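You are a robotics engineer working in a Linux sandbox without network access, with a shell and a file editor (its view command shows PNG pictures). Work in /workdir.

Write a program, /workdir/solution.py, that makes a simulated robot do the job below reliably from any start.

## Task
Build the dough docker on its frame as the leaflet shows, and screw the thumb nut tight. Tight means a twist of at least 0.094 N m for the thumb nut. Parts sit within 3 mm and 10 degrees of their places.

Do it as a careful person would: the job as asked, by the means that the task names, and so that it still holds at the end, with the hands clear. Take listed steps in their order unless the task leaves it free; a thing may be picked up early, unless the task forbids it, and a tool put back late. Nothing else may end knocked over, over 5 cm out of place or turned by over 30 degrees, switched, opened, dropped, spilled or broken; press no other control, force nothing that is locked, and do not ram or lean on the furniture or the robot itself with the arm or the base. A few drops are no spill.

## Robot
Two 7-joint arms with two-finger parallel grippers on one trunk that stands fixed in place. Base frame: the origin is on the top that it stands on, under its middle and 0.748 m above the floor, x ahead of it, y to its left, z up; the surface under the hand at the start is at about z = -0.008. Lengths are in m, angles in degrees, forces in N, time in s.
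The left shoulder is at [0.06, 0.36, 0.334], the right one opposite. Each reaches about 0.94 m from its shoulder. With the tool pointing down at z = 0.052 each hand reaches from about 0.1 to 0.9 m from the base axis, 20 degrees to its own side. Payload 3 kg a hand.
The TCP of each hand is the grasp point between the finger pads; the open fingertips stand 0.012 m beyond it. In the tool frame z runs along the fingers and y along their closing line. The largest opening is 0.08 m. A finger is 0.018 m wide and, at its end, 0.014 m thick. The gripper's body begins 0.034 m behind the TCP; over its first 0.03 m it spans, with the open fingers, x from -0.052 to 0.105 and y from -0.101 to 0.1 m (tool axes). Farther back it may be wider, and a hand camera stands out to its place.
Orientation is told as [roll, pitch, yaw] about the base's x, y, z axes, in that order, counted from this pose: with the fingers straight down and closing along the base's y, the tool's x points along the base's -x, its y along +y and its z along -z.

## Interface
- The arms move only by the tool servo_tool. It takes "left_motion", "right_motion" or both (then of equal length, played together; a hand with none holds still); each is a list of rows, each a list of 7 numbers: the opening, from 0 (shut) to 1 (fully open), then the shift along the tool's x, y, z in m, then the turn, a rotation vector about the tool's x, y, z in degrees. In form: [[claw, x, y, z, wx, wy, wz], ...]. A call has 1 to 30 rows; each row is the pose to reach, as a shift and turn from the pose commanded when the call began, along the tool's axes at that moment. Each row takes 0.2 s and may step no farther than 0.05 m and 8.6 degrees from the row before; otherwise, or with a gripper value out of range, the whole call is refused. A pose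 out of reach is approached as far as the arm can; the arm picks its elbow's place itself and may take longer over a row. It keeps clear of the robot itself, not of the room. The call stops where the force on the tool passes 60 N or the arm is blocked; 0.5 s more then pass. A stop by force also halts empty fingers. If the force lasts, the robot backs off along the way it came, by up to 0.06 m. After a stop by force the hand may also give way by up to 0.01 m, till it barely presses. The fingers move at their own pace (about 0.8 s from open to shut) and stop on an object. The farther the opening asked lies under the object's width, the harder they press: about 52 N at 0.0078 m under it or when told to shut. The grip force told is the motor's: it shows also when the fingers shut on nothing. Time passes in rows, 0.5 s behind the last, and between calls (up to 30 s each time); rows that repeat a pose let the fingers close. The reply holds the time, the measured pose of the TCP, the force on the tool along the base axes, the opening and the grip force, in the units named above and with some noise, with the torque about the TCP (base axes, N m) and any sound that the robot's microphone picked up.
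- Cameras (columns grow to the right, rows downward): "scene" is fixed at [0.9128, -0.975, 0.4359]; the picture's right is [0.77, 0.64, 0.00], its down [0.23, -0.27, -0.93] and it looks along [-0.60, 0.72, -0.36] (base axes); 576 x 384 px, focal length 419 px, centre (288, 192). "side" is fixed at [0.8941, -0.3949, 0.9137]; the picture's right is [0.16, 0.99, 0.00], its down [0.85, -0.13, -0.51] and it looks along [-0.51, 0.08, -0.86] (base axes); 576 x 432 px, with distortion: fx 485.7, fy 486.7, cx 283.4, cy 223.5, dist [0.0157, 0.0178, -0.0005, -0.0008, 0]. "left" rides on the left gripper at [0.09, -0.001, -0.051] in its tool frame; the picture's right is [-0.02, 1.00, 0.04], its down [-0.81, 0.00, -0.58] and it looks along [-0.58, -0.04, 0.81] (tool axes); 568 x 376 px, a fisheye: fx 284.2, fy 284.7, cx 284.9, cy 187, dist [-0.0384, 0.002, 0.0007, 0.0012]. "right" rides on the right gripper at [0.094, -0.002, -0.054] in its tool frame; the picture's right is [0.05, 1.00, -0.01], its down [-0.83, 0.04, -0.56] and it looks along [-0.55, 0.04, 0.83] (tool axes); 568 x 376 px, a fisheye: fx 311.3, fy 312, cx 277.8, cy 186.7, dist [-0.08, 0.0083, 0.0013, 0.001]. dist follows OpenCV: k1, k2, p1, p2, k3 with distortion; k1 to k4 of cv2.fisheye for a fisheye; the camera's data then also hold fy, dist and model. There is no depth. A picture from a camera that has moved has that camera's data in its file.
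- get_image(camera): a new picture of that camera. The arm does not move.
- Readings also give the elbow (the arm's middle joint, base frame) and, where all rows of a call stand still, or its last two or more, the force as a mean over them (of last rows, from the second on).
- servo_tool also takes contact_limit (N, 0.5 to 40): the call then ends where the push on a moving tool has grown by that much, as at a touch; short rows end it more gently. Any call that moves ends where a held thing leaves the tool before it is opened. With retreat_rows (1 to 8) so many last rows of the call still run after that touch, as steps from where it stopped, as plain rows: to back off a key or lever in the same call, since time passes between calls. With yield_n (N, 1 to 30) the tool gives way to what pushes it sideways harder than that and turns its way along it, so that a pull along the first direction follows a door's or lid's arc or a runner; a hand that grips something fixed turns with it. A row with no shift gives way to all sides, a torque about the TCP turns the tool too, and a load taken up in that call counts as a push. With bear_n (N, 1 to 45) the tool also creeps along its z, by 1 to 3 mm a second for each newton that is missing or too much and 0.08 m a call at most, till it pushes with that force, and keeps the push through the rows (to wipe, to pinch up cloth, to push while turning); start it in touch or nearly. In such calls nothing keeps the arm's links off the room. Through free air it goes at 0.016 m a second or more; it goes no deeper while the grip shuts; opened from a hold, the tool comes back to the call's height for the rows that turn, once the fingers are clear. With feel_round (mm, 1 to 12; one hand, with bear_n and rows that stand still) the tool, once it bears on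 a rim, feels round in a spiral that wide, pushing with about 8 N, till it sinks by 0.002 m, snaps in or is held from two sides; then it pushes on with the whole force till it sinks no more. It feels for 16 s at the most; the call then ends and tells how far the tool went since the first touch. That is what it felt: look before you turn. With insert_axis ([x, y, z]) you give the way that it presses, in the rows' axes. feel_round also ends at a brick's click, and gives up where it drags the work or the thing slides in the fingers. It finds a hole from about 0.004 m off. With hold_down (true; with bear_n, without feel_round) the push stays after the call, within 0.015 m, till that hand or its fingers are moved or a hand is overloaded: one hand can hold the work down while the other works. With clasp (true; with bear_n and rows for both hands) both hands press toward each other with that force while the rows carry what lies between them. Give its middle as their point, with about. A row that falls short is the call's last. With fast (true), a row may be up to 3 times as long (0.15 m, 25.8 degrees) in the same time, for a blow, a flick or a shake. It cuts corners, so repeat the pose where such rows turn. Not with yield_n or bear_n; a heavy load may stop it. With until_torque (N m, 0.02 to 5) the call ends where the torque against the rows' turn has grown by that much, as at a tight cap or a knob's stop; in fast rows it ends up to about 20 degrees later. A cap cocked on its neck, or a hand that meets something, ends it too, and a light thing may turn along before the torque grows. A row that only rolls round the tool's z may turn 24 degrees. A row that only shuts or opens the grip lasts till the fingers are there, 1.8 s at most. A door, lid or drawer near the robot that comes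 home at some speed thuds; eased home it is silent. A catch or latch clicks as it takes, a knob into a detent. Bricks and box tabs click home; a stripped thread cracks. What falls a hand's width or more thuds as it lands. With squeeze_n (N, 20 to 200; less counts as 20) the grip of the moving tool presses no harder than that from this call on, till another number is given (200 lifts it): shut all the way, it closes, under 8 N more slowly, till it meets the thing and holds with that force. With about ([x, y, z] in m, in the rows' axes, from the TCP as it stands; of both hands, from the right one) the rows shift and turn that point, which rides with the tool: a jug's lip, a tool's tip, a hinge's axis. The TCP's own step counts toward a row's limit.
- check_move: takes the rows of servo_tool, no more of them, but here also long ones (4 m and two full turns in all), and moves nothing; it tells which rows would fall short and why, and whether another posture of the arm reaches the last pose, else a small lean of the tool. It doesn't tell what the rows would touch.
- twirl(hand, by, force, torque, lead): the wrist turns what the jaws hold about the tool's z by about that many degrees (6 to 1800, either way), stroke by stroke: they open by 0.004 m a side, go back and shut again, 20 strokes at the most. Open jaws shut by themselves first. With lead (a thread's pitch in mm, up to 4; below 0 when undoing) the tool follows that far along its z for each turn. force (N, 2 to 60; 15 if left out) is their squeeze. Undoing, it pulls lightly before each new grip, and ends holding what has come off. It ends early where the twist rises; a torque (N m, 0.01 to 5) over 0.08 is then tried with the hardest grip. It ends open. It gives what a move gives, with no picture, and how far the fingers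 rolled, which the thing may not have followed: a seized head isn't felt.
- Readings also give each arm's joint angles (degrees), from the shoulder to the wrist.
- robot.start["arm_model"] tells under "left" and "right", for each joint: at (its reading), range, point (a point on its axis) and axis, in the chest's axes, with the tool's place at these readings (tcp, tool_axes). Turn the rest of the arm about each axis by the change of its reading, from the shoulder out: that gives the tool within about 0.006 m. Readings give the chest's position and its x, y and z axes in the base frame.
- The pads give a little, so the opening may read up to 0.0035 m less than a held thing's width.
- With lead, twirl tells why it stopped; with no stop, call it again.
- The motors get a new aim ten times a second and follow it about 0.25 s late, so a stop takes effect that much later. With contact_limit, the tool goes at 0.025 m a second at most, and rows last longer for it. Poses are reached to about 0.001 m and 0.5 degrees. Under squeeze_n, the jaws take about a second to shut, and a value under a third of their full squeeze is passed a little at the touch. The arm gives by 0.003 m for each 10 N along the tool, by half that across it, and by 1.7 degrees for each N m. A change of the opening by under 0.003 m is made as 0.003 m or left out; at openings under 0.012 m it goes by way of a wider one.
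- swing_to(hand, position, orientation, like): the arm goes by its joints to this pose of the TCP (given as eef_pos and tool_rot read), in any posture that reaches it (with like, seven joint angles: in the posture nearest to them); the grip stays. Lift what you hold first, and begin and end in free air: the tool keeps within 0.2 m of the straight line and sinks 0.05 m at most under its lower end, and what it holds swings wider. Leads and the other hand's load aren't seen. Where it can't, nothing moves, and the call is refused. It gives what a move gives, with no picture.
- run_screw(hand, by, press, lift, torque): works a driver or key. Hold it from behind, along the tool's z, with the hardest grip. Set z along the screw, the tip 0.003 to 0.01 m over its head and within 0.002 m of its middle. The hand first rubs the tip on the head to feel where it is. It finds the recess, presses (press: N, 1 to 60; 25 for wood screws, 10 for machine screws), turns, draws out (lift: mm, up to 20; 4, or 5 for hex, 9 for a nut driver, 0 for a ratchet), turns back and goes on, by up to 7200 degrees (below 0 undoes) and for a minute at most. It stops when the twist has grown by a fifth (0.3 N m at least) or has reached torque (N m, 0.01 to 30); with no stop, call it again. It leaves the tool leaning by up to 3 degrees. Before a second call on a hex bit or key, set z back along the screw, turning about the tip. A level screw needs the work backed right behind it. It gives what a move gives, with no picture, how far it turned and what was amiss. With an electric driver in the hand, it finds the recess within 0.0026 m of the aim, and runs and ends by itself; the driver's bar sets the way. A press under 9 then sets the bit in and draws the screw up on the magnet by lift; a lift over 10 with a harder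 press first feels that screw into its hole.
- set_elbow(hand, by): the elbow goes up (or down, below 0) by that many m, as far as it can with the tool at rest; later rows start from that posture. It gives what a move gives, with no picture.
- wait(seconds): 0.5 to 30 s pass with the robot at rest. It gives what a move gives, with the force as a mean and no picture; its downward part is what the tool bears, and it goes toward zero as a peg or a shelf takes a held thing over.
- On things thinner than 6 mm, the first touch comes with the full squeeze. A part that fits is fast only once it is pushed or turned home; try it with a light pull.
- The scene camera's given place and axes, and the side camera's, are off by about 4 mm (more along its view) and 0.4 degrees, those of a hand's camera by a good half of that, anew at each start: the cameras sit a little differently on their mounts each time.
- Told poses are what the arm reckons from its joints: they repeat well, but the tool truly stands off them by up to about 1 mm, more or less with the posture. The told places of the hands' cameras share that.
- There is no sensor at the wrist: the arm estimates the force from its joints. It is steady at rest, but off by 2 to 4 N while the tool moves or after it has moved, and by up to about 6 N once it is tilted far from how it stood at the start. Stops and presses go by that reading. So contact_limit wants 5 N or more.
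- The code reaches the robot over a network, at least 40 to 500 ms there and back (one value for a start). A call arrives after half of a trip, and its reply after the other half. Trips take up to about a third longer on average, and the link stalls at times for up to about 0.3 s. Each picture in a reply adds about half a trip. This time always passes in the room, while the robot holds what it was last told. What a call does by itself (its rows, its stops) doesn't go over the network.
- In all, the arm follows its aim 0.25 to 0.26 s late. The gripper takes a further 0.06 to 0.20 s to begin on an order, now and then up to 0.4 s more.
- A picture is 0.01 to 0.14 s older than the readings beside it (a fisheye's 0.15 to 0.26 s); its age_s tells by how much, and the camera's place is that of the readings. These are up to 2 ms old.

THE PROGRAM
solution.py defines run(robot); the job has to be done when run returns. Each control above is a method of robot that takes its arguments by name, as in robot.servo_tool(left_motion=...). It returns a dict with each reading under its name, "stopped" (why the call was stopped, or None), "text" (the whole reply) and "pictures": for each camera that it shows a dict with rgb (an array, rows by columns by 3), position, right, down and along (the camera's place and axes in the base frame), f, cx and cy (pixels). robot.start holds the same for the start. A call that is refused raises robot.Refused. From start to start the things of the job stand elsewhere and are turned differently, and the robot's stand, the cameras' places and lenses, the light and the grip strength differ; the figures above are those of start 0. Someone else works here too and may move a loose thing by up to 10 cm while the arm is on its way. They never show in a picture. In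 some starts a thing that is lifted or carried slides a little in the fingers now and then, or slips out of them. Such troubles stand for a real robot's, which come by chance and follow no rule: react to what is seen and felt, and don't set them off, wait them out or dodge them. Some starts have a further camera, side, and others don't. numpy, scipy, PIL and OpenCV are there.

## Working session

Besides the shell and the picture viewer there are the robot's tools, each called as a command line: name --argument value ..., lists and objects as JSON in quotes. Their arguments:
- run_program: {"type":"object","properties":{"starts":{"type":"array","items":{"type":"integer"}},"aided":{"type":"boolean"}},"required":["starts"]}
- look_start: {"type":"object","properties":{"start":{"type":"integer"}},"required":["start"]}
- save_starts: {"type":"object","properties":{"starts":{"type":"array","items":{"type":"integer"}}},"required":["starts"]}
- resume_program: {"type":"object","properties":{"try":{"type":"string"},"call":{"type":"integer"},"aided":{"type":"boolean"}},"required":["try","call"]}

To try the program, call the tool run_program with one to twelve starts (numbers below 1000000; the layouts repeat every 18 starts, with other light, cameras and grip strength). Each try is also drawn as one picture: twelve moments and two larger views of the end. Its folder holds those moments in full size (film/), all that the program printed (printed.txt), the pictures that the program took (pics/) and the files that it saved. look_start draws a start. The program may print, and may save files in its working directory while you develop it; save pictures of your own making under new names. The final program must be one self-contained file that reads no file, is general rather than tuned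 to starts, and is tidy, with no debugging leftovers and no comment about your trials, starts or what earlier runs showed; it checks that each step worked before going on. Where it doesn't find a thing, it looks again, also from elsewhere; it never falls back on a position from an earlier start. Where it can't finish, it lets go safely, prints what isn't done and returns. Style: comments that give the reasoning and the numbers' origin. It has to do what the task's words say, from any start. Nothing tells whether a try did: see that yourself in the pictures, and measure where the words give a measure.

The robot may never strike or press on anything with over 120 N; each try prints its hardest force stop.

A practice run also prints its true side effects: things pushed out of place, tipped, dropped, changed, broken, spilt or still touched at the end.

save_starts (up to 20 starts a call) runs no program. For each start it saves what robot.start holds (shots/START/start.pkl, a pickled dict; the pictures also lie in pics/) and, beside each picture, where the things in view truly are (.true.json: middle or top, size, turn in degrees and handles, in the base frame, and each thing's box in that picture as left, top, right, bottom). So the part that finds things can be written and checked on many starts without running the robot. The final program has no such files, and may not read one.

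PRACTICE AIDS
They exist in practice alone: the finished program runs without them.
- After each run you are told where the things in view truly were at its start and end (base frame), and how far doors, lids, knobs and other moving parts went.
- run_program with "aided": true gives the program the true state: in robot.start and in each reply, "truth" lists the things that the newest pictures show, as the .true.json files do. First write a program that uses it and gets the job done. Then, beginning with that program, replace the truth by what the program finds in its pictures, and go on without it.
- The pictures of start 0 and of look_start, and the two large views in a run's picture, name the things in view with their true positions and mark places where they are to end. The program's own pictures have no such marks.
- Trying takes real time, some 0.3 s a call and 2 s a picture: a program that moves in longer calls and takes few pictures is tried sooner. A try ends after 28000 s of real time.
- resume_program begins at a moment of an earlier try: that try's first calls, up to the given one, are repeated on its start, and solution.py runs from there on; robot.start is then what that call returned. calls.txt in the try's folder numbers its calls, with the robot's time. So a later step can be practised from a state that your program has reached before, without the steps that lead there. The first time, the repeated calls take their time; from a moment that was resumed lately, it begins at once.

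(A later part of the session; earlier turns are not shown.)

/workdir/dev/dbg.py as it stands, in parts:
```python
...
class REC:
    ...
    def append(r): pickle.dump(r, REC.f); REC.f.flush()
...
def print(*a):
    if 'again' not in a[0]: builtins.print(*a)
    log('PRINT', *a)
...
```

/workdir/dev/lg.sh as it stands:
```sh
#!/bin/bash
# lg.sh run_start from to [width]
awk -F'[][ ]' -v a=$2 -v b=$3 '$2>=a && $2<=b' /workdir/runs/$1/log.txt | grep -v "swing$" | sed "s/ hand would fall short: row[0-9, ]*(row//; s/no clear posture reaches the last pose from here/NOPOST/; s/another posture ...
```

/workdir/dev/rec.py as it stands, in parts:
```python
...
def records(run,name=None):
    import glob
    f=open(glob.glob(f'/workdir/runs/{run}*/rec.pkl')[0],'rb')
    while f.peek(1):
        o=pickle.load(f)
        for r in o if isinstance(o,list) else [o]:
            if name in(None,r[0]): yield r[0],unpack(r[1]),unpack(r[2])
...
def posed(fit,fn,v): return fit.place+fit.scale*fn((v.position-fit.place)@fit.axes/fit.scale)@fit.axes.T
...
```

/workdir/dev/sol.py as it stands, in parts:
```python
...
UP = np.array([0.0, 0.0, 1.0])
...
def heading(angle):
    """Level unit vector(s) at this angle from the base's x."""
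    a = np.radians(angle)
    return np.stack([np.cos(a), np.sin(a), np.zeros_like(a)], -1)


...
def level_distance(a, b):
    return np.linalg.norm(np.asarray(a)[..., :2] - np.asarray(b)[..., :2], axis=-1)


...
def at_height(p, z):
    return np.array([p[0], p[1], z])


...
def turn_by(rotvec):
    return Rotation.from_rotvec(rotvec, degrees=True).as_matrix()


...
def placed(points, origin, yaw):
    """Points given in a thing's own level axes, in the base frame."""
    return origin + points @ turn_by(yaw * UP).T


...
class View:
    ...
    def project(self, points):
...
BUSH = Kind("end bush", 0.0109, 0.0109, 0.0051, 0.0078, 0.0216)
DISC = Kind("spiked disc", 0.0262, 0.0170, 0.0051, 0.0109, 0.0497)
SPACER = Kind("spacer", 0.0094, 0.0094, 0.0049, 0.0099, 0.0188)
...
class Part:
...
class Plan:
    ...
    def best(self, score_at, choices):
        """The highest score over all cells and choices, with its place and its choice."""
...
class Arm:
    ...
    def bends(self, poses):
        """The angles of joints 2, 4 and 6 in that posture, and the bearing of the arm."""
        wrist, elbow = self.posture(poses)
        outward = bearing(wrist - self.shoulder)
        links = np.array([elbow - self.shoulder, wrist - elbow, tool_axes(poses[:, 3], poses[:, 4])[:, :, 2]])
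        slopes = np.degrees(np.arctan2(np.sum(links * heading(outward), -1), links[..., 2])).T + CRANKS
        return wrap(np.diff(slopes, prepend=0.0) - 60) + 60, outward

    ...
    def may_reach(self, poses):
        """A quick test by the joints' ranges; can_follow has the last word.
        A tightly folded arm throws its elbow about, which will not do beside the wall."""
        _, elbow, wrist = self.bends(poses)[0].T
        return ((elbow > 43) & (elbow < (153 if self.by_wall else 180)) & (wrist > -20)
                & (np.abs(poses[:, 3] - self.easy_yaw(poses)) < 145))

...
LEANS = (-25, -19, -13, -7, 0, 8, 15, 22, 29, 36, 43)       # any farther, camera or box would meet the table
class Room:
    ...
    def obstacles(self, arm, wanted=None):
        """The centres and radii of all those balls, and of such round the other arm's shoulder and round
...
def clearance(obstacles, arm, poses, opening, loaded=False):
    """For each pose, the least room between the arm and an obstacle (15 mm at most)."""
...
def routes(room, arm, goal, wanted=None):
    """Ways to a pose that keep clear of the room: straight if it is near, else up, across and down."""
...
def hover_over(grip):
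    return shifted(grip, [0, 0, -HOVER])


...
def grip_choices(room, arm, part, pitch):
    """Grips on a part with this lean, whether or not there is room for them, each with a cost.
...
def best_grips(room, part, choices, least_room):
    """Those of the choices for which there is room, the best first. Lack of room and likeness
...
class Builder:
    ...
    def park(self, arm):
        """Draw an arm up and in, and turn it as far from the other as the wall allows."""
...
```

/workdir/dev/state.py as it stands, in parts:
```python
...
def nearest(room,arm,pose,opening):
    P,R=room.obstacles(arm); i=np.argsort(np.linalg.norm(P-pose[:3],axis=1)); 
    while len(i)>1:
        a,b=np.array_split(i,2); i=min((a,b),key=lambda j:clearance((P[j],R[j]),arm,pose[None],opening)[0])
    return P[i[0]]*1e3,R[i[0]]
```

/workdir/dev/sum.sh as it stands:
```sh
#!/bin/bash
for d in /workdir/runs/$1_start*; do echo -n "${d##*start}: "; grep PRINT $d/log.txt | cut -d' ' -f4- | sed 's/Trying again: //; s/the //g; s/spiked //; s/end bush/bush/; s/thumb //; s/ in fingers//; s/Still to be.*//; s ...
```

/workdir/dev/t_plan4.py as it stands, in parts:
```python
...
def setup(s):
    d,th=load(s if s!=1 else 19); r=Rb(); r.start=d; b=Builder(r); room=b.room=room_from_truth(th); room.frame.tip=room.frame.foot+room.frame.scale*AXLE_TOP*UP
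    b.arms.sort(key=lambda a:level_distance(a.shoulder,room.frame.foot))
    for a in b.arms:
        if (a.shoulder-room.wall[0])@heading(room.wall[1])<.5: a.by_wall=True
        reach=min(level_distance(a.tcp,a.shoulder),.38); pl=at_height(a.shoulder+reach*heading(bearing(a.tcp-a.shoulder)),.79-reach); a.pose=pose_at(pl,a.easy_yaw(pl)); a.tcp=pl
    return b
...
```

run_program --starts '[185,198,301,302,303,304,305,306,307,308,309,310]' --aided true

```text
start 185: the program ran to its end; ended at 1170 s after 640 calls; force stops 0; side effects: none; picture: runs/034_start185/film.png
truly, at the start (base frame, m): end bush middle [0.223, 0.008, -0.004], turned 17.0 degrees; spiked disc middle [0.586, 0.461, -0.002], turned 179.0 degrees; spacer middle [0.337, 0.251, -0.003], turned 37.0 degrees; spiked disc middle [0.487, 0.392, -0.002], turned 94.0 degrees; spacer middle [0.307, 0.035, -0.003], turned 119.0 degrees; spiked disc middle [0.38, 0.358, -0.002], turned -55.0 degrees; spacer middle [0.436, 0.175, -0.003], turned 90.0 degrees; spiked disc middle [0.457, 0.08, -0.002], turned 161.0 degrees; spacer middle [0.217, 0.289, -0.003], turned 33.0 degrees; spiked disc middle [0.469, 0.491, -0.002], turned -88.0 degrees; spacer middle [0.288, 0.346, -0.003], turned -145.0 degrees; spiked disc middle [0.186, 0.169, -0.002], turned 21.0 degrees; end bush middle [0.485, 0.183, -0.004], turned 92.0 degrees; thumb nut middle [0.388, 0.046, 0.003], turned -55.0 degrees; leaflet middle [0.565, -0.042, 0.128], turned -131.0 degrees; docker frame middle [0.321, 0.148, 0.091], turned -133.0 degrees
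truly, at the end (base frame, m): end bush middle [0.389, 0.219, 0.032], turned 15.0 degrees; spiked disc middle [0.39, 0.219, 0.15], turned -74.0 degrees; spacer middle [0.389, 0.22, 0.052], turned 85.0 degrees; spiked disc middle [0.389, 0.219, 0.107], turned 76.0 degrees; spacer middle [0.39, 0.219, 0.139], turned -69.0 degrees; spiked disc middle [0.389, 0.22, 0.041], turned -14.0 degrees; spacer middle [0.39, 0.219, 0.096], turned 179.0 degrees; spiked disc middle [0.389, 0.22, 0.063], turned 137.0 degrees; spacer middle [0.389, 0.219, 0.117], turned 31.0 degrees; spiked disc middle [0.389, 0.219, 0.128], turned -104.0 degrees; spacer middle [0.389, 0.22, 0.074], turned -159.0 degrees; spiked disc middle [0.39, 0.219, 0.085], turned 106.0 degrees; end bush middle [0.39, 0.219, 0.16], turned 93.0 degrees; thumb nut middle [0.39, 0.219, 0.178], turned -133.0 degrees
All parts are on the axle, and the thumb nut is tight.

start 198: the program ran to its end; ended at 1093 s after 571 calls; force stops 0; side effects: none; picture: runs/034_start198/film.png
truly, at the start (base frame, m): end bush middle [0.317, -0.448, -0.004], turned 95.0 degrees; spiked disc middle [0.587, -0.561, -0.003], turned 28.0 degrees; spacer middle [0.435, -0.219, -0.003], turned 34.0 degrees; spiked disc middle [0.279, 0.019, -0.003], turned -107.0 degrees; spacer middle [0.056, -0.202, -0.003], turned -129.0 degrees; spiked disc middle [0.154, 0.028, -0.003], turned -106.0 degrees; spacer middle [0.375, -0.415, -0.003], turned 46.0 degrees; spiked disc middle [0.546, -0.235, -0.003], turned -8.0 degrees; spacer middle [0.329, -0.361, -0.003], turned -158.0 degrees; spiked disc middle [0.364, -0.137, -0.003], turned 54.0 degrees; spacer middle [0.665, -0.52, -0.003], turned -127.0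 degrees; spiked disc middle [0.281, -0.126, -0.003], turned -72.0 degrees; end bush middle [0.379, -0.311, -0.004], turned -104.0 degrees; thumb nut middle [0.217, -0.211, 0.002], turned -175.0 degrees; docker frame middle [0.438, -0.287, 0.083], turned -43.0 degrees; leaflet middle [0.687, -0.055, 0.125], turned -40.0 degrees
truly, at the end (base frame, m): end bush middle [0.372, -0.222, 0.146], turned 139.0 degrees; spiked disc middle [0.371, -0.222, 0.137], turned 48.0 degrees; spacer middle [0.37, -0.223, 0.067], turned 141.0 degrees; spiked disc middle [0.371, -0.223, 0.097], turned -133.0 degrees; spacer middle [0.371, -0.222, 0.107], turned -109.0 degrees; spiked disc middle [0.371, -0.222, 0.117], turned -162.0 degrees; spacer middle [0.371, -0.222, 0.087], turned 46.0 degrees; spiked disc middle [0.371, -0.223, 0.057], turned -133.0 degrees; spacer middle [0.37, -0.223, 0.047], turned 170.0 degrees; spiked disc middle [0.37, -0.224, 0.037], turned -13.0 degrees; spiked disc middle [0.371, -0.223, 0.077], turned -163.0 degrees; end bush middle [0.37, -0.223, 0.028], turned -105.0 degrees; thumb nut middle [0.372, -0.222, 0.163], turned 155.0 degrees
All parts are on the axle, and the thumb nut is tight.

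start 301: the program ran to its end; ended at 1230 s after 639 calls; force stops 0; side effects: none; picture: runs/034_start301/film.png
truly, at the start (base frame, m): end bush middle [0.499, -0.382, 0.003], turned -177.0 degrees; spiked disc middle [0.307, -0.081, 0.005], turned 27.0 degrees; spacer middle [0.234, -0.382, 0.004], turned -32.0 degrees; spiked disc middle [0.225, 0.014, 0.005], turned 107.0 degrees; spacer middle [0.506, -0.552, 0.004], turned 49.0 degrees; spiked disc middle [0.228, -0.247, 0.005], turned -104.0 degrees; spacer middle [0.271, -0.449, 0.004], turned -124.0 degrees; spiked disc middle [0.483, -0.002, 0.005], turned -79.0 degrees; spacer middle [0.491, -0.451, 0.004], turned 60.0 degrees; spiked disc middle [0.435, -0.2, 0.005], turned -51.0 degrees; spacer middle [0.348, -0.516, 0.004], turned -15.0 degrees; spiked disc middle [0.42, -0.111, 0.005], turned -39.0 degrees; end bush middle [0.41, -0.41, 0.003], turned -150.0 degrees; thumb nut middle [0.451, -0.279, 0.01], turned 169.0 degrees; docker frame middle [0.353, -0.375, 0.095], turned -88.0 degrees; leaflet middle [0.68, -0.336, 0.124], turned -78.0 degrees
truly, at the end (base frame, m): end bush middle [0.352, -0.278, 0.161], turned -171.0 degrees; spiked disc middle [0.352, -0.277, 0.109], turned 32.0 degrees; spacer middle [0.351, -0.277, 0.057], turned 48.0 degrees; spiked disc middle [0.352, -0.277, 0.151], turned -58.0 degrees; spacer middle [0.352, -0.277, 0.141], turned 48.0 degrees; spiked disc middle [0.351, -0.277, 0.068], turned 94.0 degrees; spacer middle [0.351, -0.277, 0.078], turned -23.0 degrees; spiked disc middle [0.352, -0.277, 0.13], turned -88.0 degrees; spacer middle [0.352, -0.277, 0.099], turned 60.0 degrees; spiked disc middle [0.351, -0.278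, 0.047], turned -58.0 degrees; spacer middle [0.351, -0.278, 0.12], turned -44.0 degrees; spiked disc middle [0.352, -0.278, 0.088], turned -58.0 degrees; end bush middle [0.351, -0.277, 0.037], turned -120.0 degrees; thumb nut middle [0.352, -0.278, 0.178], turned -79.0 degrees
All parts are on the axle, and the thumb nut is tight.

start 302: the program ran to its end; ended at 1118 s after 555 calls; force stops 0; side effects: none; picture: runs/034_start302/film.png
truly, at the start (base frame, m): end bush middle [0.209, 0.183, 0.0], turned 177.0 degrees; spiked disc middle [0.583, 0.191, 0.001], turned -86.0 degrees; spacer middle [0.521, 0.399, 0.001], turned 177.0 degrees; spiked disc middle [0.56, 0.523, 0.001], turned -1.0 degrees; spacer middle [0.643, 0.441, 0.001], turned -169.0 degrees; spiked disc middle [0.504, 0.211, 0.001], turned 127.0 degrees; spacer middle [0.441, 0.107, 0.001], turned 108.0 degrees; spiked disc middle [0.251, -0.034, 0.001], turned 42.0 degrees; spacer middle [0.238, 0.131, 0.001], turned -124.0 degrees; spiked disc middle [0.291, 0.464, 0.001], turned -73.0 degrees; spacer middle [0.292, 0.086, 0.001], turned 113.0 degrees; spiked disc middle [0.313, 0.368, 0.001], turned -60.0 degrees; end bush middle [0.066, 0.105, 0.0], turned 59.0 degrees; thumb nut middle [0.478, 0.063, 0.007], turned -80.0 degrees; leaflet middle [0.671, 0.011, 0.128], turned -142.0 degrees; docker frame middle [0.406, 0.217, 0.09], turned -136.0 degrees
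truly, at the end (base frame, m): end bush middle [0.475, 0.284, 0.034], turned 164.0 degrees; spiked disc middle [0.475, 0.284, 0.064], turned -76.0 degrees; spacer middle [0.475, 0.283, 0.053], turned 176.0 degrees; spiked disc middle [0.475, 0.283, 0.105], turned -17.0 degrees; spacer middle [0.475, 0.283, 0.095], turned -170.0 degrees; spiked disc middle [0.475, 0.283, 0.043], turned -76.0 degrees; spacer middle [0.475, 0.283, 0.074], turned -117.0 degrees; spiked disc middle [0.475, 0.283, 0.146], turned 43.0 degrees; spacer middle [0.475, 0.283, 0.136], turned -80.0 degrees; spiked disc middle [0.475, 0.283, 0.126], turned -107.0 degrees; spacer middle [0.475, 0.283, 0.115], turned 126.0 degrees; spiked disc middle [0.475, 0.284, 0.084], turned -17.0 degrees; end bush middle [0.475, 0.283, 0.156], turned -1.0 degrees; thumb nut middle [0.475, 0.283, 0.173], turned 120.0 degrees
All parts are on the axle, and the thumb nut is tight.

start 303: the program ran to its end; ended at 998 s after 566 calls; force stops 0; side effects: none; picture: runs/034_start303/film.png
truly, at the start (base frame, m): end bush middle [0.414, -0.494, 0.004], turned 68.0 degrees; spiked disc middle [0.109, -0.054, 0.005], turned 154.0 degrees; spacer middle [0.42, -0.319, 0.005], turned 154.0 degrees; spiked disc middle [0.476, -0.196, 0.005], turned -58.0 degrees; spacer middle [0.167, -0.202, 0.005], turned -94.0 degrees; spiked disc middle [0.336, -0.267, 0.005], turned 18.0 degrees; spacer middle [0.272, -0.434, 0.005], turned 111.0 degrees; spiked disc middle [0.446, -0.094, 0.005], turned -166.0 degrees; spacer middle [0.618, -0.198, 0.005], turned 81.0 degrees; spiked disc middle [0.637, -0.4, 0.005], turned -72.0 degrees; spacer middle [0.264, -0.279, 0.005], turned -72.0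 degrees; spiked disc middle [0.217, -0.132, 0.005], turned 37.0 degrees; end bush middle [0.596, -0.305, 0.004], turned 72.0 degrees; thumb nut middle [0.412, -0.371, 0.01], turned -19.0 degrees; docker frame middle [0.454, -0.261, 0.09], turned -46.0 degrees; leaflet middle [0.617, 0.028, 0.13], turned -45.0 degrees
truly, at the end (base frame, m): end bush middle [0.389, -0.192, 0.153], turned 66.0 degrees; spiked disc middle [0.389, -0.193, 0.124], turned 44.0 degrees; spacer middle [0.388, -0.193, 0.055], turned 158.0 degrees; spiked disc middle [0.389, -0.193, 0.104], turned -166.0 degrees; spacer middle [0.389, -0.193, 0.094], turned -91.0 degrees; spiked disc middle [0.388, -0.193, 0.045], turned -15.0 degrees; spacer middle [0.389, -0.193, 0.134], turned 158.0 degrees; spiked disc middle [0.388, -0.193, 0.065], turned -135.0 degrees; spacer middle [0.389, -0.193, 0.114], turned 83.0 degrees; spiked disc middle [0.389, -0.192, 0.144], turned -76.0 degrees; spacer middle [0.388, -0.193, 0.075], turned -47.0 degrees; spiked disc middle [0.389, -0.193, 0.084], turned 14.0 degrees; end bush middle [0.388, -0.193, 0.036], turned -10.0 degrees; thumb nut middle [0.389, -0.192, 0.169], turned -13.0 degrees
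All parts are on the axle, and the thumb nut is tight.

start 304: the program ran to its end; ended at 1367 s after 677 calls; force stops 0; side effects: none; picture: runs/034_start304/film.png
truly, at the start (base frame, m): end bush middle [0.476, -0.444, -0.003], turned -35.0 degrees; spiked disc middle [0.067, -0.173, -0.001], turned 65.0 degrees; spacer middle [0.324, -0.459, -0.002], turned -139.0 degrees; spiked disc middle [0.334, 0.135, -0.001], turned -145.0 degrees; spacer middle [0.342, -0.494, -0.002], turned 33.0 degrees; spiked disc middle [0.232, -0.285, -0.001], turned 49.0 degrees; spacer middle [0.47, -0.153, -0.002], turned 106.0 degrees; spiked disc middle [0.169, -0.179, -0.001], turned -94.0 degrees; spacer middle [0.231, -0.178, -0.002], turned -126.0 degrees; spiked disc middle [0.308, -0.295, -0.001], turned -91.0 degrees; spacer middle [0.338, -0.39, -0.002], turned -110.0 degrees; spiked disc middle [0.06, 0.083, -0.001], turned -114.0 degrees; end bush middle [0.386, -0.065, -0.003], turned -46.0 degrees; thumb nut middle [0.534, -0.207, 0.004], turned 48.0 degrees; leaflet middle [0.616, -0.033, 0.117], turned -51.0 degrees; docker frame middle [0.401, -0.23, 0.083], turned -47.0 degrees
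truly, at the end (base frame, m): end bush middle [0.341, -0.162, 0.145], turned -33.0 degrees; spiked disc middle [0.34, -0.162, 0.097], turned 105.0 degrees; spacer middle [0.34, -0.162, 0.107], turned -135.0 degrees; spiked disc middle [0.341, -0.162, 0.116], turned -167.0 degrees; spacer middle [0.341, -0.162, 0.126], turned 7.0 degrees; spiked disc middle [0.34, -0.162, 0.038], turned 135.0 degrees; spacer middle [0.34, -0.162, 0.067], turned 155.0 degrees; spiked disc middle [0.34, -0.162, 0.058], turned -75.0 degrees; spacer middle [0.34, -0.162, 0.048], turned -81.0 degrees; spiked disc middle [0.34, -0.162, 0.077], turned 163.0 degrees; spacer middle [0.34, -0.162, 0.087], turned -60.0 degrees; spiked disc middle [0.341, -0.162, 0.136], turned -166.0 degrees; end bush middle [0.34, -0.162, 0.029], turned 14.0 degrees; thumb nut middle [0.341, -0.162, 0.161], turned -66.0 degrees
All parts are on the axle, and the thumb nut is tight.

start 305: the program ran to its end; ended at 1110 s after 588 calls; force stops 0; side effects: none; picture: runs/034_start305/film.png
truly, at the start (base frame, m): end bush middle [0.595, -0.143, -0.002], turned 83.0 degrees; spiked disc middle [0.217, 0.017, 0.0], turned -38.0 degrees; spacer middle [0.44, -0.44, -0.001], turned -106.0 degrees; spiked disc middle [0.351, -0.105, 0.0], turned 17.0 degrees; spacer middle [0.646, -0.39, -0.001], turned 107.0 degrees; spiked disc middle [0.146, -0.106, 0.0], turned 116.0 degrees; spacer middle [0.427, -0.138, -0.001], turned 108.0 degrees; spiked disc middle [0.462, -0.055, 0.0], turned 149.0 degrees; spacer middle [0.473, -0.401, -0.001], turned 38.0 degrees; spiked disc middle [0.317, -0.26, 0.0], turned -135.0 degrees; spacer middle [0.707, -0.296, -0.001], turned -99.0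 degrees; spiked disc middle [0.194, -0.349, 0.0], turned -124.0 degrees; end bush middle [0.558, -0.324, -0.002], turned -132.0 degrees; thumb nut middle [0.563, -0.195, 0.005], turned -3.0 degrees; leaflet middle [0.664, 0.037, 0.119], turned -48.0 degrees; docker frame middle [0.463, -0.223, 0.09], turned -39.0 degrees
truly, at the end (base frame, m): end bush middle [0.387, -0.161, 0.033], turned 143.0 degrees; spiked disc middle [0.388, -0.16, 0.126], turned -38.0 degrees; spacer middle [0.388, -0.16, 0.094], turned -106.0 degrees; spiked disc middle [0.388, -0.161, 0.063], turned 21.0 degrees; spacer middle [0.388, -0.16, 0.136], turned 107.0 degrees; spiked disc middle [0.388, -0.16, 0.105], turned 142.0 degrees; spacer middle [0.387, -0.161, 0.053], turned -147.0 degrees; spiked disc middle [0.388, -0.16, 0.084], turned 111.0 degrees; spacer middle [0.387, -0.161, 0.074], turned 37.0 degrees; spiked disc middle [0.387, -0.161, 0.042], turned 82.0 degrees; spacer middle [0.388, -0.16, 0.115], turned -98.0 degrees; spiked disc middle [0.388, -0.16, 0.147], turned -68.0 degrees; end bush middle [0.388, -0.159, 0.156], turned -124.0 degrees; thumb nut middle [0.389, -0.16, 0.174], turned -165.0 degrees
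All parts are on the axle, and the thumb nut is tight.

start 306: the program ran to its end; ended at 1296 s after 594 calls; force stops 0; side effects: none; picture: runs/034_start306/film.png
truly, at the start (base frame, m): end bush middle [0.317, -0.448, -0.004], turned 95.0 degrees; spiked disc middle [0.587, -0.561, -0.003], turned 28.0 degrees; spacer middle [0.435, -0.219, -0.003], turned 34.0 degrees; spiked disc middle [0.279, 0.019, -0.003], turned -107.0 degrees; spacer middle [0.056, -0.202, -0.003], turned -129.0 degrees; spiked disc middle [0.154, 0.028, -0.003], turned -106.0 degrees; spacer middle [0.375, -0.415, -0.003], turned 46.0 degrees; spiked disc middle [0.546, -0.235, -0.003], turned -8.0 degrees; spacer middle [0.329, -0.361, -0.003], turned -158.0 degrees; spiked disc middle [0.364, -0.137, -0.003], turned 54.0 degrees; spacer middle [0.665, -0.52, -0.003], turned -127.0 degrees; spiked disc middle [0.281, -0.126, -0.003], turned -72.0 degrees; end bush middle [0.379, -0.311, -0.004], turned -104.0 degrees; thumb nut middle [0.217, -0.211, 0.002], turned -175.0 degrees; docker frame middle [0.438, -0.287, 0.083], turned -43.0 degrees; leaflet middle [0.687, -0.055, 0.125], turned -40.0 degrees
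truly, at the end (base frame, m): end bush middle [0.371, -0.224, 0.146], turned 138.0 degrees; spiked disc middle [0.371, -0.224, 0.137], turned 48.0 degrees; spacer middle [0.371, -0.224, 0.087], turned -13.0 degrees; spiked disc middle [0.371, -0.223, 0.097], turned -102.0 degrees; spacer middle [0.371, -0.223, 0.107], turned -107.0 degrees; spiked disc middle [0.371, -0.223, 0.117], turned -162.0 degrees; spacer middle [0.371, -0.223, 0.067], turned 68.0 degrees; spiked disc middle [0.371, -0.224, 0.057], turned -131.0 degrees; spacer middle [0.371, -0.224, 0.047], turned 172.0 degrees; spiked disc middle [0.37, -0.224, 0.037], turned -12.0 degrees; spacer middle [0.371, -0.224, 0.127], turned -127.0 degrees; spiked disc middle [0.371, -0.224, 0.077], turned -102.0 degrees; end bush middle [0.37, -0.224, 0.028], turned 178.0 degrees; thumb nut middle [0.371, -0.224, 0.163], turned 173.0 degrees
All parts are on the axle, and the thumb nut is tight.

start 307: the program ran to its end; ended at 1029 s after 553 calls; force stops 0; side effects: none; picture: runs/034_start307/film.png
truly, at the start (base frame, m): end bush middle [0.175, 0.117, 0.002], turned -107.0 degrees; spiked disc middle [0.725, 0.427, 0.003], turned -64.0 degrees; spacer middle [0.313, 0.014, 0.003], turned -180.0 degrees; spiked disc middle [0.519, 0.343, 0.003], turned 88.0 degrees; spacer middle [0.103, 0.168, 0.003], turned 31.0 degrees; spiked disc middle [0.531, 0.244, 0.003], turned -141.0 degrees; spacer middle [0.246, -0.014, 0.003], turned 170.0 degrees; spiked disc middle [0.661, 0.165, 0.003], turned 172.0 degrees; spacer middle [0.293, 0.332, 0.003], turned -70.0 degrees; spiked disc middle [0.466, 0.457, 0.003], turned -84.0 degrees; spacer middle [0.248, 0.248, 0.003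], turned -169.0 degrees; spiked disc middle [0.316, 0.253, 0.003], turned -135.0 degrees; end bush middle [0.446, 0.07, 0.002], turned -150.0 degrees; thumb nut middle [0.579, 0.321, 0.008], turned -76.0 degrees; leaflet middle [0.525, -0.121, 0.13], turned -150.0 degrees; docker frame middle [0.337, 0.117, 0.091], turned -141.0 degrees
truly, at the end (base frame, m): end bush middle [0.412, 0.176, 0.156], turned -106.0 degrees; spiked disc middle [0.412, 0.176, 0.147], turned -81.0 degrees; spacer middle [0.411, 0.176, 0.075], turned -29.0 degrees; spiked disc middle [0.411, 0.176, 0.085], turned 70.0 degrees; spacer middle [0.411, 0.176, 0.137], turned 31.0 degrees; spiked disc middle [0.411, 0.176, 0.065], turned -141.0 degrees; spacer middle [0.412, 0.176, 0.116], turned 170.0 degrees; spiked disc middle [0.412, 0.176, 0.106], turned 160.0 degrees; spacer middle [0.412, 0.176, 0.096], turned -67.0 degrees; spiked disc middle [0.411, 0.176, 0.126], turned -81.0 degrees; spacer middle [0.411, 0.176, 0.055], turned -127.0 degrees; spiked disc middle [0.412, 0.176, 0.044], turned -141.0 degrees; end bush middle [0.411, 0.176, 0.035], turned -31.0 degrees; thumb nut middle [0.411, 0.176, 0.173], turned 64.0 degrees
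All parts are on the axle, and the thumb nut is tight.

start 308: the program ran to its end; ended at 1243 s after 611 calls; force stops 0; side effects: none; picture: runs/034_start308/film.png
truly, at the start (base frame, m): end bush middle [0.329, -0.065, 0.001], turned -99.0 degrees; spiked disc middle [0.273, -0.19, 0.002], turned -95.0 degrees; spacer middle [0.455, -0.154, 0.002], turned 7.0 degrees; spiked disc middle [0.441, 0.189, 0.002], turned -125.0 degrees; spacer middle [0.494, -0.43, 0.002], turned -27.0 degrees; spiked disc middle [0.118, -0.063, 0.002], turned -19.0 degrees; spacer middle [0.333, -0.488, 0.002], turned -8.0 degrees; spiked disc middle [0.451, -0.035, 0.002], turned -46.0 degrees; spacer middle [0.259, -0.269, 0.002], turned 104.0 degrees; spiked disc middle [0.533, -0.264, 0.002], turned -22.0 degrees; spacer middle [0.336, -0.436, 0.002], turned 48.0 degrees; spiked disc middle [0.265, -0.445, 0.002], turned 90.0 degrees; end bush middle [0.564, -0.155, 0.001], turned -12.0 degrees; thumb nut middle [0.517, 0.078, 0.007], turned 137.0 degrees; docker frame middle [0.399, -0.259, 0.088], turned -86.0 degrees; leaflet middle [0.715, -0.21, 0.124], turned -81.0 degrees
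truly, at the end (base frame, m): end bush middle [0.393, -0.165, 0.033], turned 171.0 degrees; spiked disc middle [0.393, -0.165, 0.042], turned -54.0 degrees; spacer middle [0.392, -0.165, 0.092], turned 50.0 degrees; spiked disc middle [0.392, -0.165, 0.142], turned 67.0 degrees; spacer middle [0.392, -0.165, 0.112], turned -23.0 degrees; spiked disc middle [0.392, -0.165, 0.102], turned 36.0 degrees; spacer middle [0.393, -0.165, 0.132], turned 8.0 degrees; spiked disc middle [0.393, -0.165, 0.062], turned -55.0 degrees; spacer middle [0.393, -0.165, 0.052], turned 153.0 degrees; spiked disc middle [0.392, -0.165, 0.082], turned 66.0 degrees; spacer middle [0.392, -0.165, 0.072], turned 75.0 degrees; spiked disc middle [0.393, -0.165, 0.122], turned 155.0 degrees; end bush middle [0.392, -0.165, 0.151], turned 50.0 degrees; thumb nut middle [0.392, -0.165, 0.168], turned -76.0 degrees
All parts are on the axle, and the thumb nut is tight.

start 309: the program ran to its end; ended at 1234 s after 585 calls; force stops 0; side effects: none; picture: runs/034_start309/film.png
truly, at the start (base frame, m): end bush middle [0.218, 0.135, -0.001], turned 149.0 degrees; spiked disc middle [0.645, 0.457, 0.0], turned -118.0 degrees; spacer middle [0.367, 0.244, 0.0], turned -59.0 degrees; spiked disc middle [0.683, 0.282, 0.0], turned 159.0 degrees; spacer middle [0.373, 0.058, 0.0], turned 126.0 degrees; spiked disc middle [0.54, 0.26, 0.0], turned -165.0 degrees; spacer middle [0.408, 0.103, 0.0], turned 130.0 degrees; spiked disc middle [0.58, 0.178, 0.0], turned -57.0 degrees; spacer middle [0.299, 0.224, 0.0], turned -132.0 degrees; spiked disc middle [0.333, 0.323, 0.0], turned -47.0 degrees; spacer middle [0.109, 0.135, 0.0], turned -137.0 degrees; spiked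 disc middle [0.431, 0.426, 0.0], turned -50.0 degrees; end bush middle [0.275, 0.01, -0.001], turned 23.0 degrees; thumb nut middle [0.182, 0.186, 0.006], turned 114.0 degrees; leaflet middle [0.61, -0.101, 0.118], turned -141.0 degrees; docker frame middle [0.362, 0.139, 0.088], turned -138.0 degrees
truly, at the end (base frame, m): end bush middle [0.433, 0.202, 0.032], turned 152.0 degrees; spiked disc middle [0.434, 0.201, 0.144], turned -137.0 degrees; spacer middle [0.433, 0.202, 0.052], turned -44.0 degrees; spiked disc middle [0.434, 0.201, 0.123], turned 162.0 degrees; spacer middle [0.433, 0.201, 0.113], turned 109.0 degrees; spiked disc middle [0.434, 0.202, 0.041], turned -138.0 degrees; spacer middle [0.433, 0.201, 0.072], turned -70.0 degrees; spiked disc middle [0.433, 0.201, 0.062], turned -18.0 degrees; spacer middle [0.434, 0.201, 0.093], turned -163.0 degrees; spiked disc middle [0.433, 0.202, 0.082], turned 41.0 degrees; spacer middle [0.434, 0.201, 0.133], turned -136.0 degrees; spiked disc middle [0.433, 0.201, 0.103], turned -47.0 degrees; end bush middle [0.434, 0.201, 0.153], turned 23.0 degrees; thumb nut middle [0.434, 0.201, 0.17], turned 140.0 degrees
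All parts are on the axle, and the thumb nut is tight.

start 310: the program ran to its end; ended at 1054 s after 586 calls; force stops 0; side effects: none; picture: runs/034_start310/film.png
truly, at the start (base frame, m): end bush middle [0.451, -0.083, -0.002], turned 6.0 degrees; spiked disc middle [0.184, 0.006, -0.001], turned 31.0 degrees; spacer middle [0.547, -0.264, -0.001], turned 86.0 degrees; spiked disc middle [0.124, -0.188, -0.001], turned 106.0 degrees; spacer middle [0.713, -0.251, -0.001], turned 115.0 degrees; spiked disc middle [0.121, -0.08, -0.001], turned 76.0 degrees; spacer middle [0.262, -0.062, -0.001], turned 168.0 degrees; spiked disc middle [0.367, -0.025, -0.001], turned -29.0 degrees; spacer middle [0.194, -0.249, -0.001], turned -35.0 degrees; spiked disc middle [0.279, 0.144, -0.001], turned -33.0 degrees; spacer middle [0.568, -0.094, -0.001], turned 93.0 degrees; spiked disc middle [0.496, -0.363, -0.001], turned -66.0 degrees; end bush middle [0.489, -0.137, -0.002], turned -40.0 degrees; thumb nut middle [0.306, -0.232, 0.004], turned -21.0 degrees; leaflet middle [0.63, 0.081, 0.126], turned -48.0 degrees; docker frame middle [0.41, -0.194, 0.089], turned -49.0 degrees
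truly, at the end (base frame, m): end bush middle [0.346, -0.119, 0.155], turned -1.0 degrees; spiked disc middle [0.345, -0.12, 0.062], turned 12.0 degrees; spacer middle [0.345, -0.12, 0.114], turned 131.0 degrees; spiked disc middle [0.345, -0.12, 0.083], turned 132.0 degrees; spacer middle [0.346, -0.12, 0.135], turned 116.0 degrees; spiked disc middle [0.345, -0.12, 0.104], turned -18.0 degrees; spacer middle [0.345, -0.12, 0.051], turned 157.0 degrees; spiked disc middle [0.345, -0.12, 0.041], turned -62.0 degrees; spacer middle [0.345, -0.12, 0.072], turned -3.0 degrees; spiked disc middle [0.346, -0.12, 0.125], turned -48.0 degrees; spacer middle [0.345, -0.12, 0.093], turned 109.0 degrees; spiked disc middle [0.346, -0.119, 0.146], turned -48.0 degrees; end bush middle [0.346, -0.12, 0.032], turned -39.0 degrees; thumb nut middle [0.346, -0.12, 0.172], turned -90.0 degrees
All parts are on the axle, and the thumb nut is tight.
```

```bash
cd /workdir/dev; cp -r src src_bak6; ./sum.sh 034; grep -h "END real" ../runs/034_*/log.txt | cut -d' ' -f4- | tr '\n' ';'; echo; cat t_plan5.py; cat truthroom.py
```

```text
185: 1 DONE 1 bush slipped out of fingers. 1 disc is no longer where it was. 1 spacer has slid. 23
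198: 1 DONE 1 disc has slid. 1 disc slipped out of fingers. 14
301: 1 DONE 1 disc is no longer where it was. 1 disc slipped out of fingers. 3 disc was not seen clearly. 22
302: 1 DONE 1 bush is no longer where it was. 8
303: 1 DONE 1 disc is no longer where it was. 17
304: 1 DONE 1 disc has slid. 2 disc slipped out of fingers. 3 no hand can get at disc. 8
305: 1 DONE 13
306: 1 DONE 2 bush is no longer where it was. 1 disc has slid. 1 disc slipped out of fingers. 1 spacer slipped out of fingers. 18
307: 1 DONE 6
308: 1 DONE 1 disc slipped out of fingers. 1 fingers did not close on spacer. 1 spacer has slid. 8
309: 1 DONE 4
310: 1 DONE 1 disc has slid. 1 fingers did not close on bush. 17
real 2261 cpu 127 MB 269;real 2313 cpu 98 MB 272;real 2561 cpu 115 MB 263;real 2259 cpu 82 MB 274;real 2277 cpu 84 MB 272;real 3018 cpu 108 MB 273;real 2566 cpu 111 MB 273;real 2307 cpu 103 MB 270;real 2351 cpu 86 MB 273;real 2700 cpu 87 MB 269;real 2513 cpu 91 MB 274;real 2247 cpu 87 MB 283;
from t_plan4 import *
def opts(b,p):
    return best_grips(b.room,p,[(c+7*(pitch!=0 or b.axle_yaw(a) is None)+10*(a is not b.arms[0]),g) for a in b.arms for pitch in LEANS for c,g in grip_choices(b.room,a,p,pitch)],-.001)
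def tryout(b,p,homes):
    room=b.room
    for a,h in zip(b.arms,homes): a.pose=h
    i=-1
    for i,g in enumerate(islice(opts(b,p),25)):
        a=g.arm; a.opening=a.width=g.opening
        w=next(routes(room,a,hover_over(g.pose),p),None)
        if w is None: continue
        sp=clearance(room.obstacles(p),a,np.linspace(g.pose,hover_over(g.pose),5),g.opening).min()
        a.pose=hover_over(g.pose); a.opening=0; a.width=p.kind.gripped
        w2=next(routes(room,a,pose_at(room.frame.tip+.06*UP,a.easy_yaw(room.frame.tip)) if a is b.arms[0] else pose_at(at_height(a.shoulder+[.4,0,0],.3),a.unwound),p),None)
        return dict(arm=b.arms.index(a),pitch=int(g.pose[4]),aside=round((g.opening-opening_for(p.kind))*500),spare=round(sp*1e3),i=i,exit=w2 is not None)
    return dict(none=i+1)
if __name__=='__main__':
  for s in range(int(sys.argv[1]),18,2):
    b=setup(s); t0=time.time()
    for a in b.arms: b.park(a)
    homes=[a.pose for a in b.arms]; out=[]
    for p in b.room.loose:
        r=tryout(b,p,homes)
        if 'none' in r or r['arm'] or r['aside'] or r['spare']<5 or r['i'] or not r['exit']: out.append(p.kind.name[-4:]+' '+' '.join('%s%s'%(k[:2],v) for k,v in r.items()))
    print(s,out,'%.0fs'%(time.time()-t0),flush=True)
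def room_from_truth(th):
    fr=[t for t in th if t['name']=='docker frame'][0]; lf=[t for t in th if t['name']=='leaflet'][0]
    z=lf['foot_top_z'][0]; k=fr['size'][0]/.2105
    room=Room([np.array([.06,y,.334]) for y in(.36,-.36)]); room.table_z=z; room.frame=Frame(at_height(np.array(fr['centre'])-heading(fr['yaw'])*.0958*k,z),fr['yaw'],k)
    fc=lf['yaw']-90; foot=at_height(np.array(lf['centre'])+heading(fc)*lf['size'][1]/2,z)
    room.leaflet=(foot,fc,lf['size'][0]); wf=round(fc/45)*45
    room.wall=(at_height(np.array(lf['centre'])-.14*heading(wf),z),wf)
    room.loose=[Part(K,at_height(t['centre'],z),0,t['yaw'] if K is DISC else None) for t in th for K in KINDS if K.name==t['name']]
    return room
```

```bash
cd /workdir/dev; sed -n 1,30p t_plan4.py; for s in 304 301; do grep -n -B1 "no hand\|not seen clearly" ../runs/034_start$s/log.txt | cut -c1-130 | head -8; done
```

```text
from sol import *; from truth import *; import sys,time
exec(open('truthroom.py').read())
class Rb: pass
def setup(s):
    d,th=load(s if s!=1 else 19); r=Rb(); r.start=d; b=Builder(r); room=b.room=room_from_truth(th); room.frame.tip=room.frame.foot+room.frame.scale*AXLE_TOP*UP
    b.arms.sort(key=lambda a:level_distance(a.shoulder,room.frame.foot))
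    for a in b.arms:
        if (a.shoulder-room.wall[0])@heading(room.wall[1])<.5: a.by_wall=True
        reach=min(level_distance(a.tcp,a.shoulder),.38); pl=at_height(a.shoulder+reach*heading(bearing(a.tcp-a.shoulder)),.79-reach); a.pose=pose_at(pl,a.easy_yaw(pl)); a.tcp=pl
    return b
Arm.can_follow=lambda s,p:True
def fol(s,arm,way): arm.pose=way[-1]; arm.tcp=way[-1][:3]; s.way=way
Builder.follow=fol
def tryout(b,p,homes):
    room=b.room; res=[]
    for a,h in zip(b.arms,homes):
        g0=sorted(grips(room,a,p,[0]),key=lambda e:e[0])
        gs=g0 if g0 and g0[0][0]<8 else sorted(g0+[(c+7,g) for c,g in grips(room,a,p,LEANS)],key=lambda e:e[0])
        for i,(c,g) in enumerate(gs):
            a.pose=h; a.opening=a.width=opening_for(p.kind)
            w=next(routes(room,a,hover_over(g),p),None)
            if w is None: continue
            a.pose=hover_over(g); a.opening=0; a.width=p.kind.gripped
            w2=next(routes(room,a,pose_at(room.frame.tip+.06*UP,a.easy_yaw(room.frame.tip)),p),None)
            res.append('%d/%.0f #%d w%d %s'%(g[4],c,i,len(w),'NOEXIT' if w2 is None else len(w2))); break
        else: res.append('-%d'%len(gs)); continue
        break
    return res
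if __name__=='__main__':
  for s in range(18):
183-[538 952] PRINT Trying again: the spiked disc slipped out of the fingers.
184:[539 953] PRINT Trying again: no hand can get at the spiked disc.
185:[539 953] PRINT Trying again: no hand can get at the spiked disc.
186:[539 953] PRINT Trying again: no hand can get at the spiked disc.
182-[468 804] part [599.3 489.9  -1.3] k 1.018 share 0.07 spiked disc true-fit [-278.3 -607.9    0.3] tilt 0 dyaw 14.2
183:[468 804] PRINT Trying again: the spiked disc was not seen clearly.
--
185-[471 808] part [590.5 469.7  -1.3] k 1.005 share 0.08 spiked disc true-fit [-269.5 -587.7    0.3] tilt 0 dyaw 15.0
186:[471 808] PRINT Trying again: the spiked disc was not seen clearly.
--
188-[474 812] part [596.3 471.8  -1.3] k 1.003 share 0.08 spiked disc true-fit [-275.3 -589.8    0.3] tilt 0 dyaw 12.9
189:[474 812] PRINT Trying again: the spiked disc was not seen clearly.
```

```bash
cd /workdir/dev; cat > t_301.py <<'EOF'
from rec import *
ims=[]
for n,a,r in records('034_start301','measure_part'):
    v=a[0]
    if v.call in (468,):
        im=v.rgb[:,:,::-1].copy()
        for p in v.project(posed(r,partial(part_edges,a[1].kind),v)[:,0]): cv2.circle(im,tuple(np.round(p).astype(int)),0,(0,255,0),-1)
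        ims.append(im)
cv2.imwrite('/workdir/view/a.png',ims[0])
EOF
python3 t_301.py; ./lg.sh 034_start301 440 468 110 | tail -8; ./lg.sh 034_start304 536 560 110 | head -14
```

```text
[453 779] held [224.7  13.4  -1.9] k 1.022 share 0.47 spiked disc tf [0.3 0.6 0.9] tilt 0 dyaw -0.7 exp [ 0.  
[456 783]   servo_tool {} [ 286.5 -147.3  161.6] w 0.0262 heard: thud | stopped in row 5 (right hand): the hel
[456 783] PRINT Trying again: the spiked disc slipped out of the fingers.
[459 788]   ELBOW right 0.111 [22.8, -74.0, -11.6, 159.6, -11.1, 94.1, -5.0]
[460 791]   ELBOW right 0.212 [10.1, -53.2, -29.5, 108.2, -26.8, 118.2, -6.9]
[467 804] reach spiked disc left [598.  480.   12.1] [16.8  0. ] aside 0 spare 15.0
[468 804] part [599.3 489.9  -1.3] k 1.018 share 0.07 spiked disc tf [-278.3 -607.9    0.3] tilt 0 dyaw 14.2
[468 804] PRINT Trying again: the spiked disc was not seen clearly.
[538 952]   servo_tool {} [293.4 -67.5 228.2] w 0.0238 heard: thud | stopped in row 6 (right hand): the held t
[538 952] PRINT Trying again: the spiked disc slipped out of the fingers.
[539 953] PRINT Trying again: no hand can get at the spiked disc.
[539 953] PRINT Trying again: no hand can get at the spiked disc.
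[539 953] PRINT Trying again: no hand can get at the spiked disc.
[542 963]   new spiked disc [240.  -55.2] err 2
[545 969] reach spiked disc right [240.  -55.2   6.5] [102.6   0. ] aside 0 spare 15.0
[546 969] part [240.2 -56.8  -6.8] k 0.958 share 0.80 spiked disc tf [-0.2 -0.2 -0.2] tilt 0 dyaw 0.3
[548 972] reach spiked disc right [240.2 -56.8   6.5] [105.7   0. ] aside 0 spare 15.0
[549 972] part [240.5 -56.9  -6.8] k 0.957 share 0.75 spiked disc tf [-0.5 -0.1 -0.2] tilt 0 dyaw 0.3
[553 981] held [240.6 -56.8  -6.6] k 0.948 share 0.52 spiked disc tf [ 0.4 -0.2 -0.4] tilt 0 dyaw -0.1 exp [-0
[559 988] held [ 377.2 -162.2  193.7] k 0.939 share 0.52 spiked disc tf [-0.2 -0.8  0.3] tilt 0 dyaw 0.2 exp [
[559 988] tip [ 341.9 -160.9  162.4] k 0.938 share 0.62 tf [-1.2 -1.1 -0.4] k 0.955 dyaw -0.0 tilt 1
```

View /workdir/view/a.png

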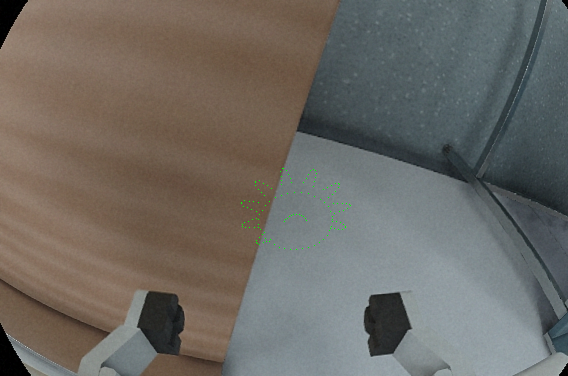

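```bash
cd /workdir/dev; cat > t_mc.py <<'EOF'
from t_plan4 import *
import pickle
def tryout(b,p,homes):
    room=b.room
    for f in (1,7):
        p.failures=f
        for a,h in zip(b.arms,homes): a.pose=h
        gs=best_grips(room,p,[(c+7*(pitch!=0)+12*(a is not b.arms[0]),g) for a in b.arms for pitch in LEANS for c,g in grip_choices(room,a,p,pitch)],-.0005*(1+f))
        for g in islice(gs,25):
            a=g.arm; a.opening=a.width=g.opening
            if next(routes(room,a,hover_over(g.pose),p),None) is not None: return f
    return 0
B=[setup(s) for s in range(18)]
def robot_gap(p,k):
    q=np.abs(p.place[:2]*[1,np.sign(p.place[1])]-[.032,.36])-[.122,.09]
    return min(np.linalg.norm(np.maximum(q,0))+min(q.max(),0),np.hypot(*p.place[:2])-.05)-k*p.kind.radius
def leaf_gap(p,room): return (p.place-room.leaflet[0])@heading(room.leaflet[1])-p.kind.radius
if sys.argv[1]=='0':
    print('robot gaps',np.sort([robot_gap(p,b.room.frame.scale) for b in B for p in b.room.loose])[:8].round(3))
    print('leaf gaps',np.sort([leaf_gap(p,b.room) for b in B for p in b.room.loose])[:8].round(3))
g0=min(robot_gap(p,b.room.frame.scale) for b in B for p in b.room.loose); l0=min(leaf_gap(p,b.room) for b in B for p in b.room.loose)
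rel=[[(p.kind,(p.place-b.room.frame.foot)@turn_by(b.room.frame.yaw*UP)/b.room.frame.scale) for p in b.room.loose] for b in B]
rng=np.random.default_rng(int(sys.argv[1])); n=0; bad=[]
for s in range(int(sys.argv[1]),18,2):
    b=B[s]; fr=b.room.frame
    for a in b.arms: b.park(a)
    homes=[a.pose for a in b.arms]
    for t in rng.permutation([t for t in range(18) if t!=s])[:8]:
        ps=[Part(k,placed(q*fr.scale,fr.foot,fr.yaw),0,rng.uniform(0,30) if k is DISC else None) for k,q in rel[t]]
        b.room.loose=[p for p in ps if robot_gap(p,fr.scale)>g0-.005 and leaf_gap(p,b.room)>l0-.005]
        for p in b.room.loose:
            r=tryout(b,p,homes); n+=1
            if r!=1: bad.append((s,int(t),p.kind.name[-4:],r,(p.place[:2]*1e3).round().tolist(),(((p.place-fr.foot)@turn_by(fr.yaw*UP))[:2]*1e3).round().tolist()))
print(n,'tested;',sum(x[3]==7 for x in bad),'late;',sum(x[3]==0 for x in bad),'none')
for x in bad:
    if x[3]==0: print(*x)
EOF
(timeout 560 python3 t_mc.py 0 > /tmp/mc0.txt 2>&1 &  timeout 560 python3 t_mc.py 1 > /tmp/mc1.txt 2>&1; wait); cat /tmp/mc0.txt /tmp/mc1.txt | head -50
```

```text
(no output)
```

```bash
cd /workdir/dev; (python3 -u t_mc.py 0 > /tmp/mc0.txt 2>&1 &  python3 -u t_mc.py 1 > /tmp/mc1.txt 2>&1; wait); cat /tmp/mc0.txt /tmp/mc1.txt | head -50
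```

```text
Still running in the background as job /tmp/bash_jobs.1000/f9b9d9677621 (pid 12120).
```

```bash
cat /tmp/mc0.txt /tmp/mc1.txt | sed 's/\.0//g' | head -44
```

```text
robot gaps [013 027 03  036 04  047 05  053]
leaf gaps [-003  007  025  036  037  038  043  049]
983 tested; 3 late; 4 none
4 0 acer 0 [23, -64] [-255, -207]
10 16 disc 0 [8, 199] [-368, -36]
10 1 disc 0 [27, 236] [-382, 3]
12 16 disc 0 [77, -236] [-182, -211]
992 tested; 2 late; 4 none
3 7 acer 0 [75, -4] [404, -86]
13 10 disc 0 [289, -377] [95, -64]
13 0 bush 0 [292, -350] [69, -60]
13 15 acer 0 [285, -397] [116, -68]
```

```bash
cd /workdir/dev; cat > t_mc2.py <<'EOF'
from t_plan4 import *; from state import nearest; import sol
np.set_printoptions(precision=0,suppress=True)
L=sorted(set(LEANS)|({-3,3} if len(sys.argv)>1 else set()))
for s,k,xy in [(4,SPACER,(23,-64)),(10,DISC,(8,199)),(10,DISC,(27,236)),(12,DISC,(77,-236)),(3,SPACER,(75,-4)),(13,DISC,(289,-377)),(13,BUSH,(292,-350)),(13,SPACER,(285,-397))]:
    b=setup(s); room=b.room; p=Part(k,at_height(np.array(xy)/1e3,room.table_z)); p.failures=3; room.loose=[p]; best=[]
    for a in b.arms:
        ob=room.obstacles(a,p)
        for pitch in L:
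            for c,g in grip_choices(room,a,p,pitch):
                w=np.linspace(g.pose,hover_over(g.pose),3)
                if a.may_reach(w).all() and clearance(ob,a,w[:1],g.opening)[0]>-.03: best.append((clearance(ob,a,w,g.opening).min(),g))
    room.loose=[]
    if not best: print(s,xy,'none'); continue
    sp,g=max(best,key=lambda e:e[0]); a=g.arm
    print(s,k.name[-4:],xy,a.side,a.by_wall,g.pose[3:],'spare %.1f off %.0f'%(sp*1e3,1e3*level_distance(g.pose,p.place)),nearest(room,a,g.pose,g.opening)[0],a.bends(g.pose[None])[0][0])
EOF
python3 t_mc2.py > /tmp/a.txt & python3 t_mc2.py 1 > /tmp/b.txt; wait; cat /tmp/a.txt; echo; cat /tmp/b.txt
```

```text
4 acer (23, -64) left True [-34.  43.] spare -4.8 off 24 [0. 0. 0.] [ 37. 125.  51.]
10 disc (8, 199) right False [170. -25.] spare -23.5 off 9 [ 30. 360.  51.] [ 38. 125.  15.]
10 (27, 236) none
12 disc (77, -236) right False [55. 43.] spare -6.6 off 9 [  60. -360.  117.] [ 17. 171.  35.]
3 acer (75, -4) right True [50. 36.] spare -7.2 off 24 [ 40.   0. 110.] [ 26. 141.  46.]
13 disc (289, -377) left False [-238.   43.] spare -7.7 off 6 [ 350. -279.   33.] [ 61.  92. -15.]
13 bush (292, -350) left False [-246.   29.] spare -7.1 off 23 [ 350. -279.   39.] [55. 95.  1.]
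13 acer (285, -397) left False [-230.   43.] spare -11.4 off 24 [ 352. -338.   29.] [ 62.  89. -11.]

4 acer (23, -64) left True [-34.  43.] spare -4.8 off 24 [0. 0. 0.] [ 37. 125.  51.]
10 disc (8, 199) right False [170. -25.] spare -23.5 off 9 [ 30. 360.  51.] [ 38. 125.  15.]
10 (27, 236) none
12 disc (77, -236) right False [55. 43.] spare -6.6 off 9 [  60. -360.  117.] [ 17. 171.  35.]
3 acer (75, -4) right True [50. 36.] spare -7.2 off 24 [ 40.   0. 110.] [ 26. 141.  46.]
13 disc (289, -377) left False [-238.   43.] spare -7.7 off 6 [ 350. -279.   33.] [ 61.  92. -15.]
13 bush (292, -350) left False [-246.   29.] spare -7.1 off 23 [ 350. -279.   39.] [55. 95.  1.]
13 acer (285, -397) left False [-230.   43.] spare -11.4 off 24 [ 352. -338.   29.] [ 62.  89. -11.]
```

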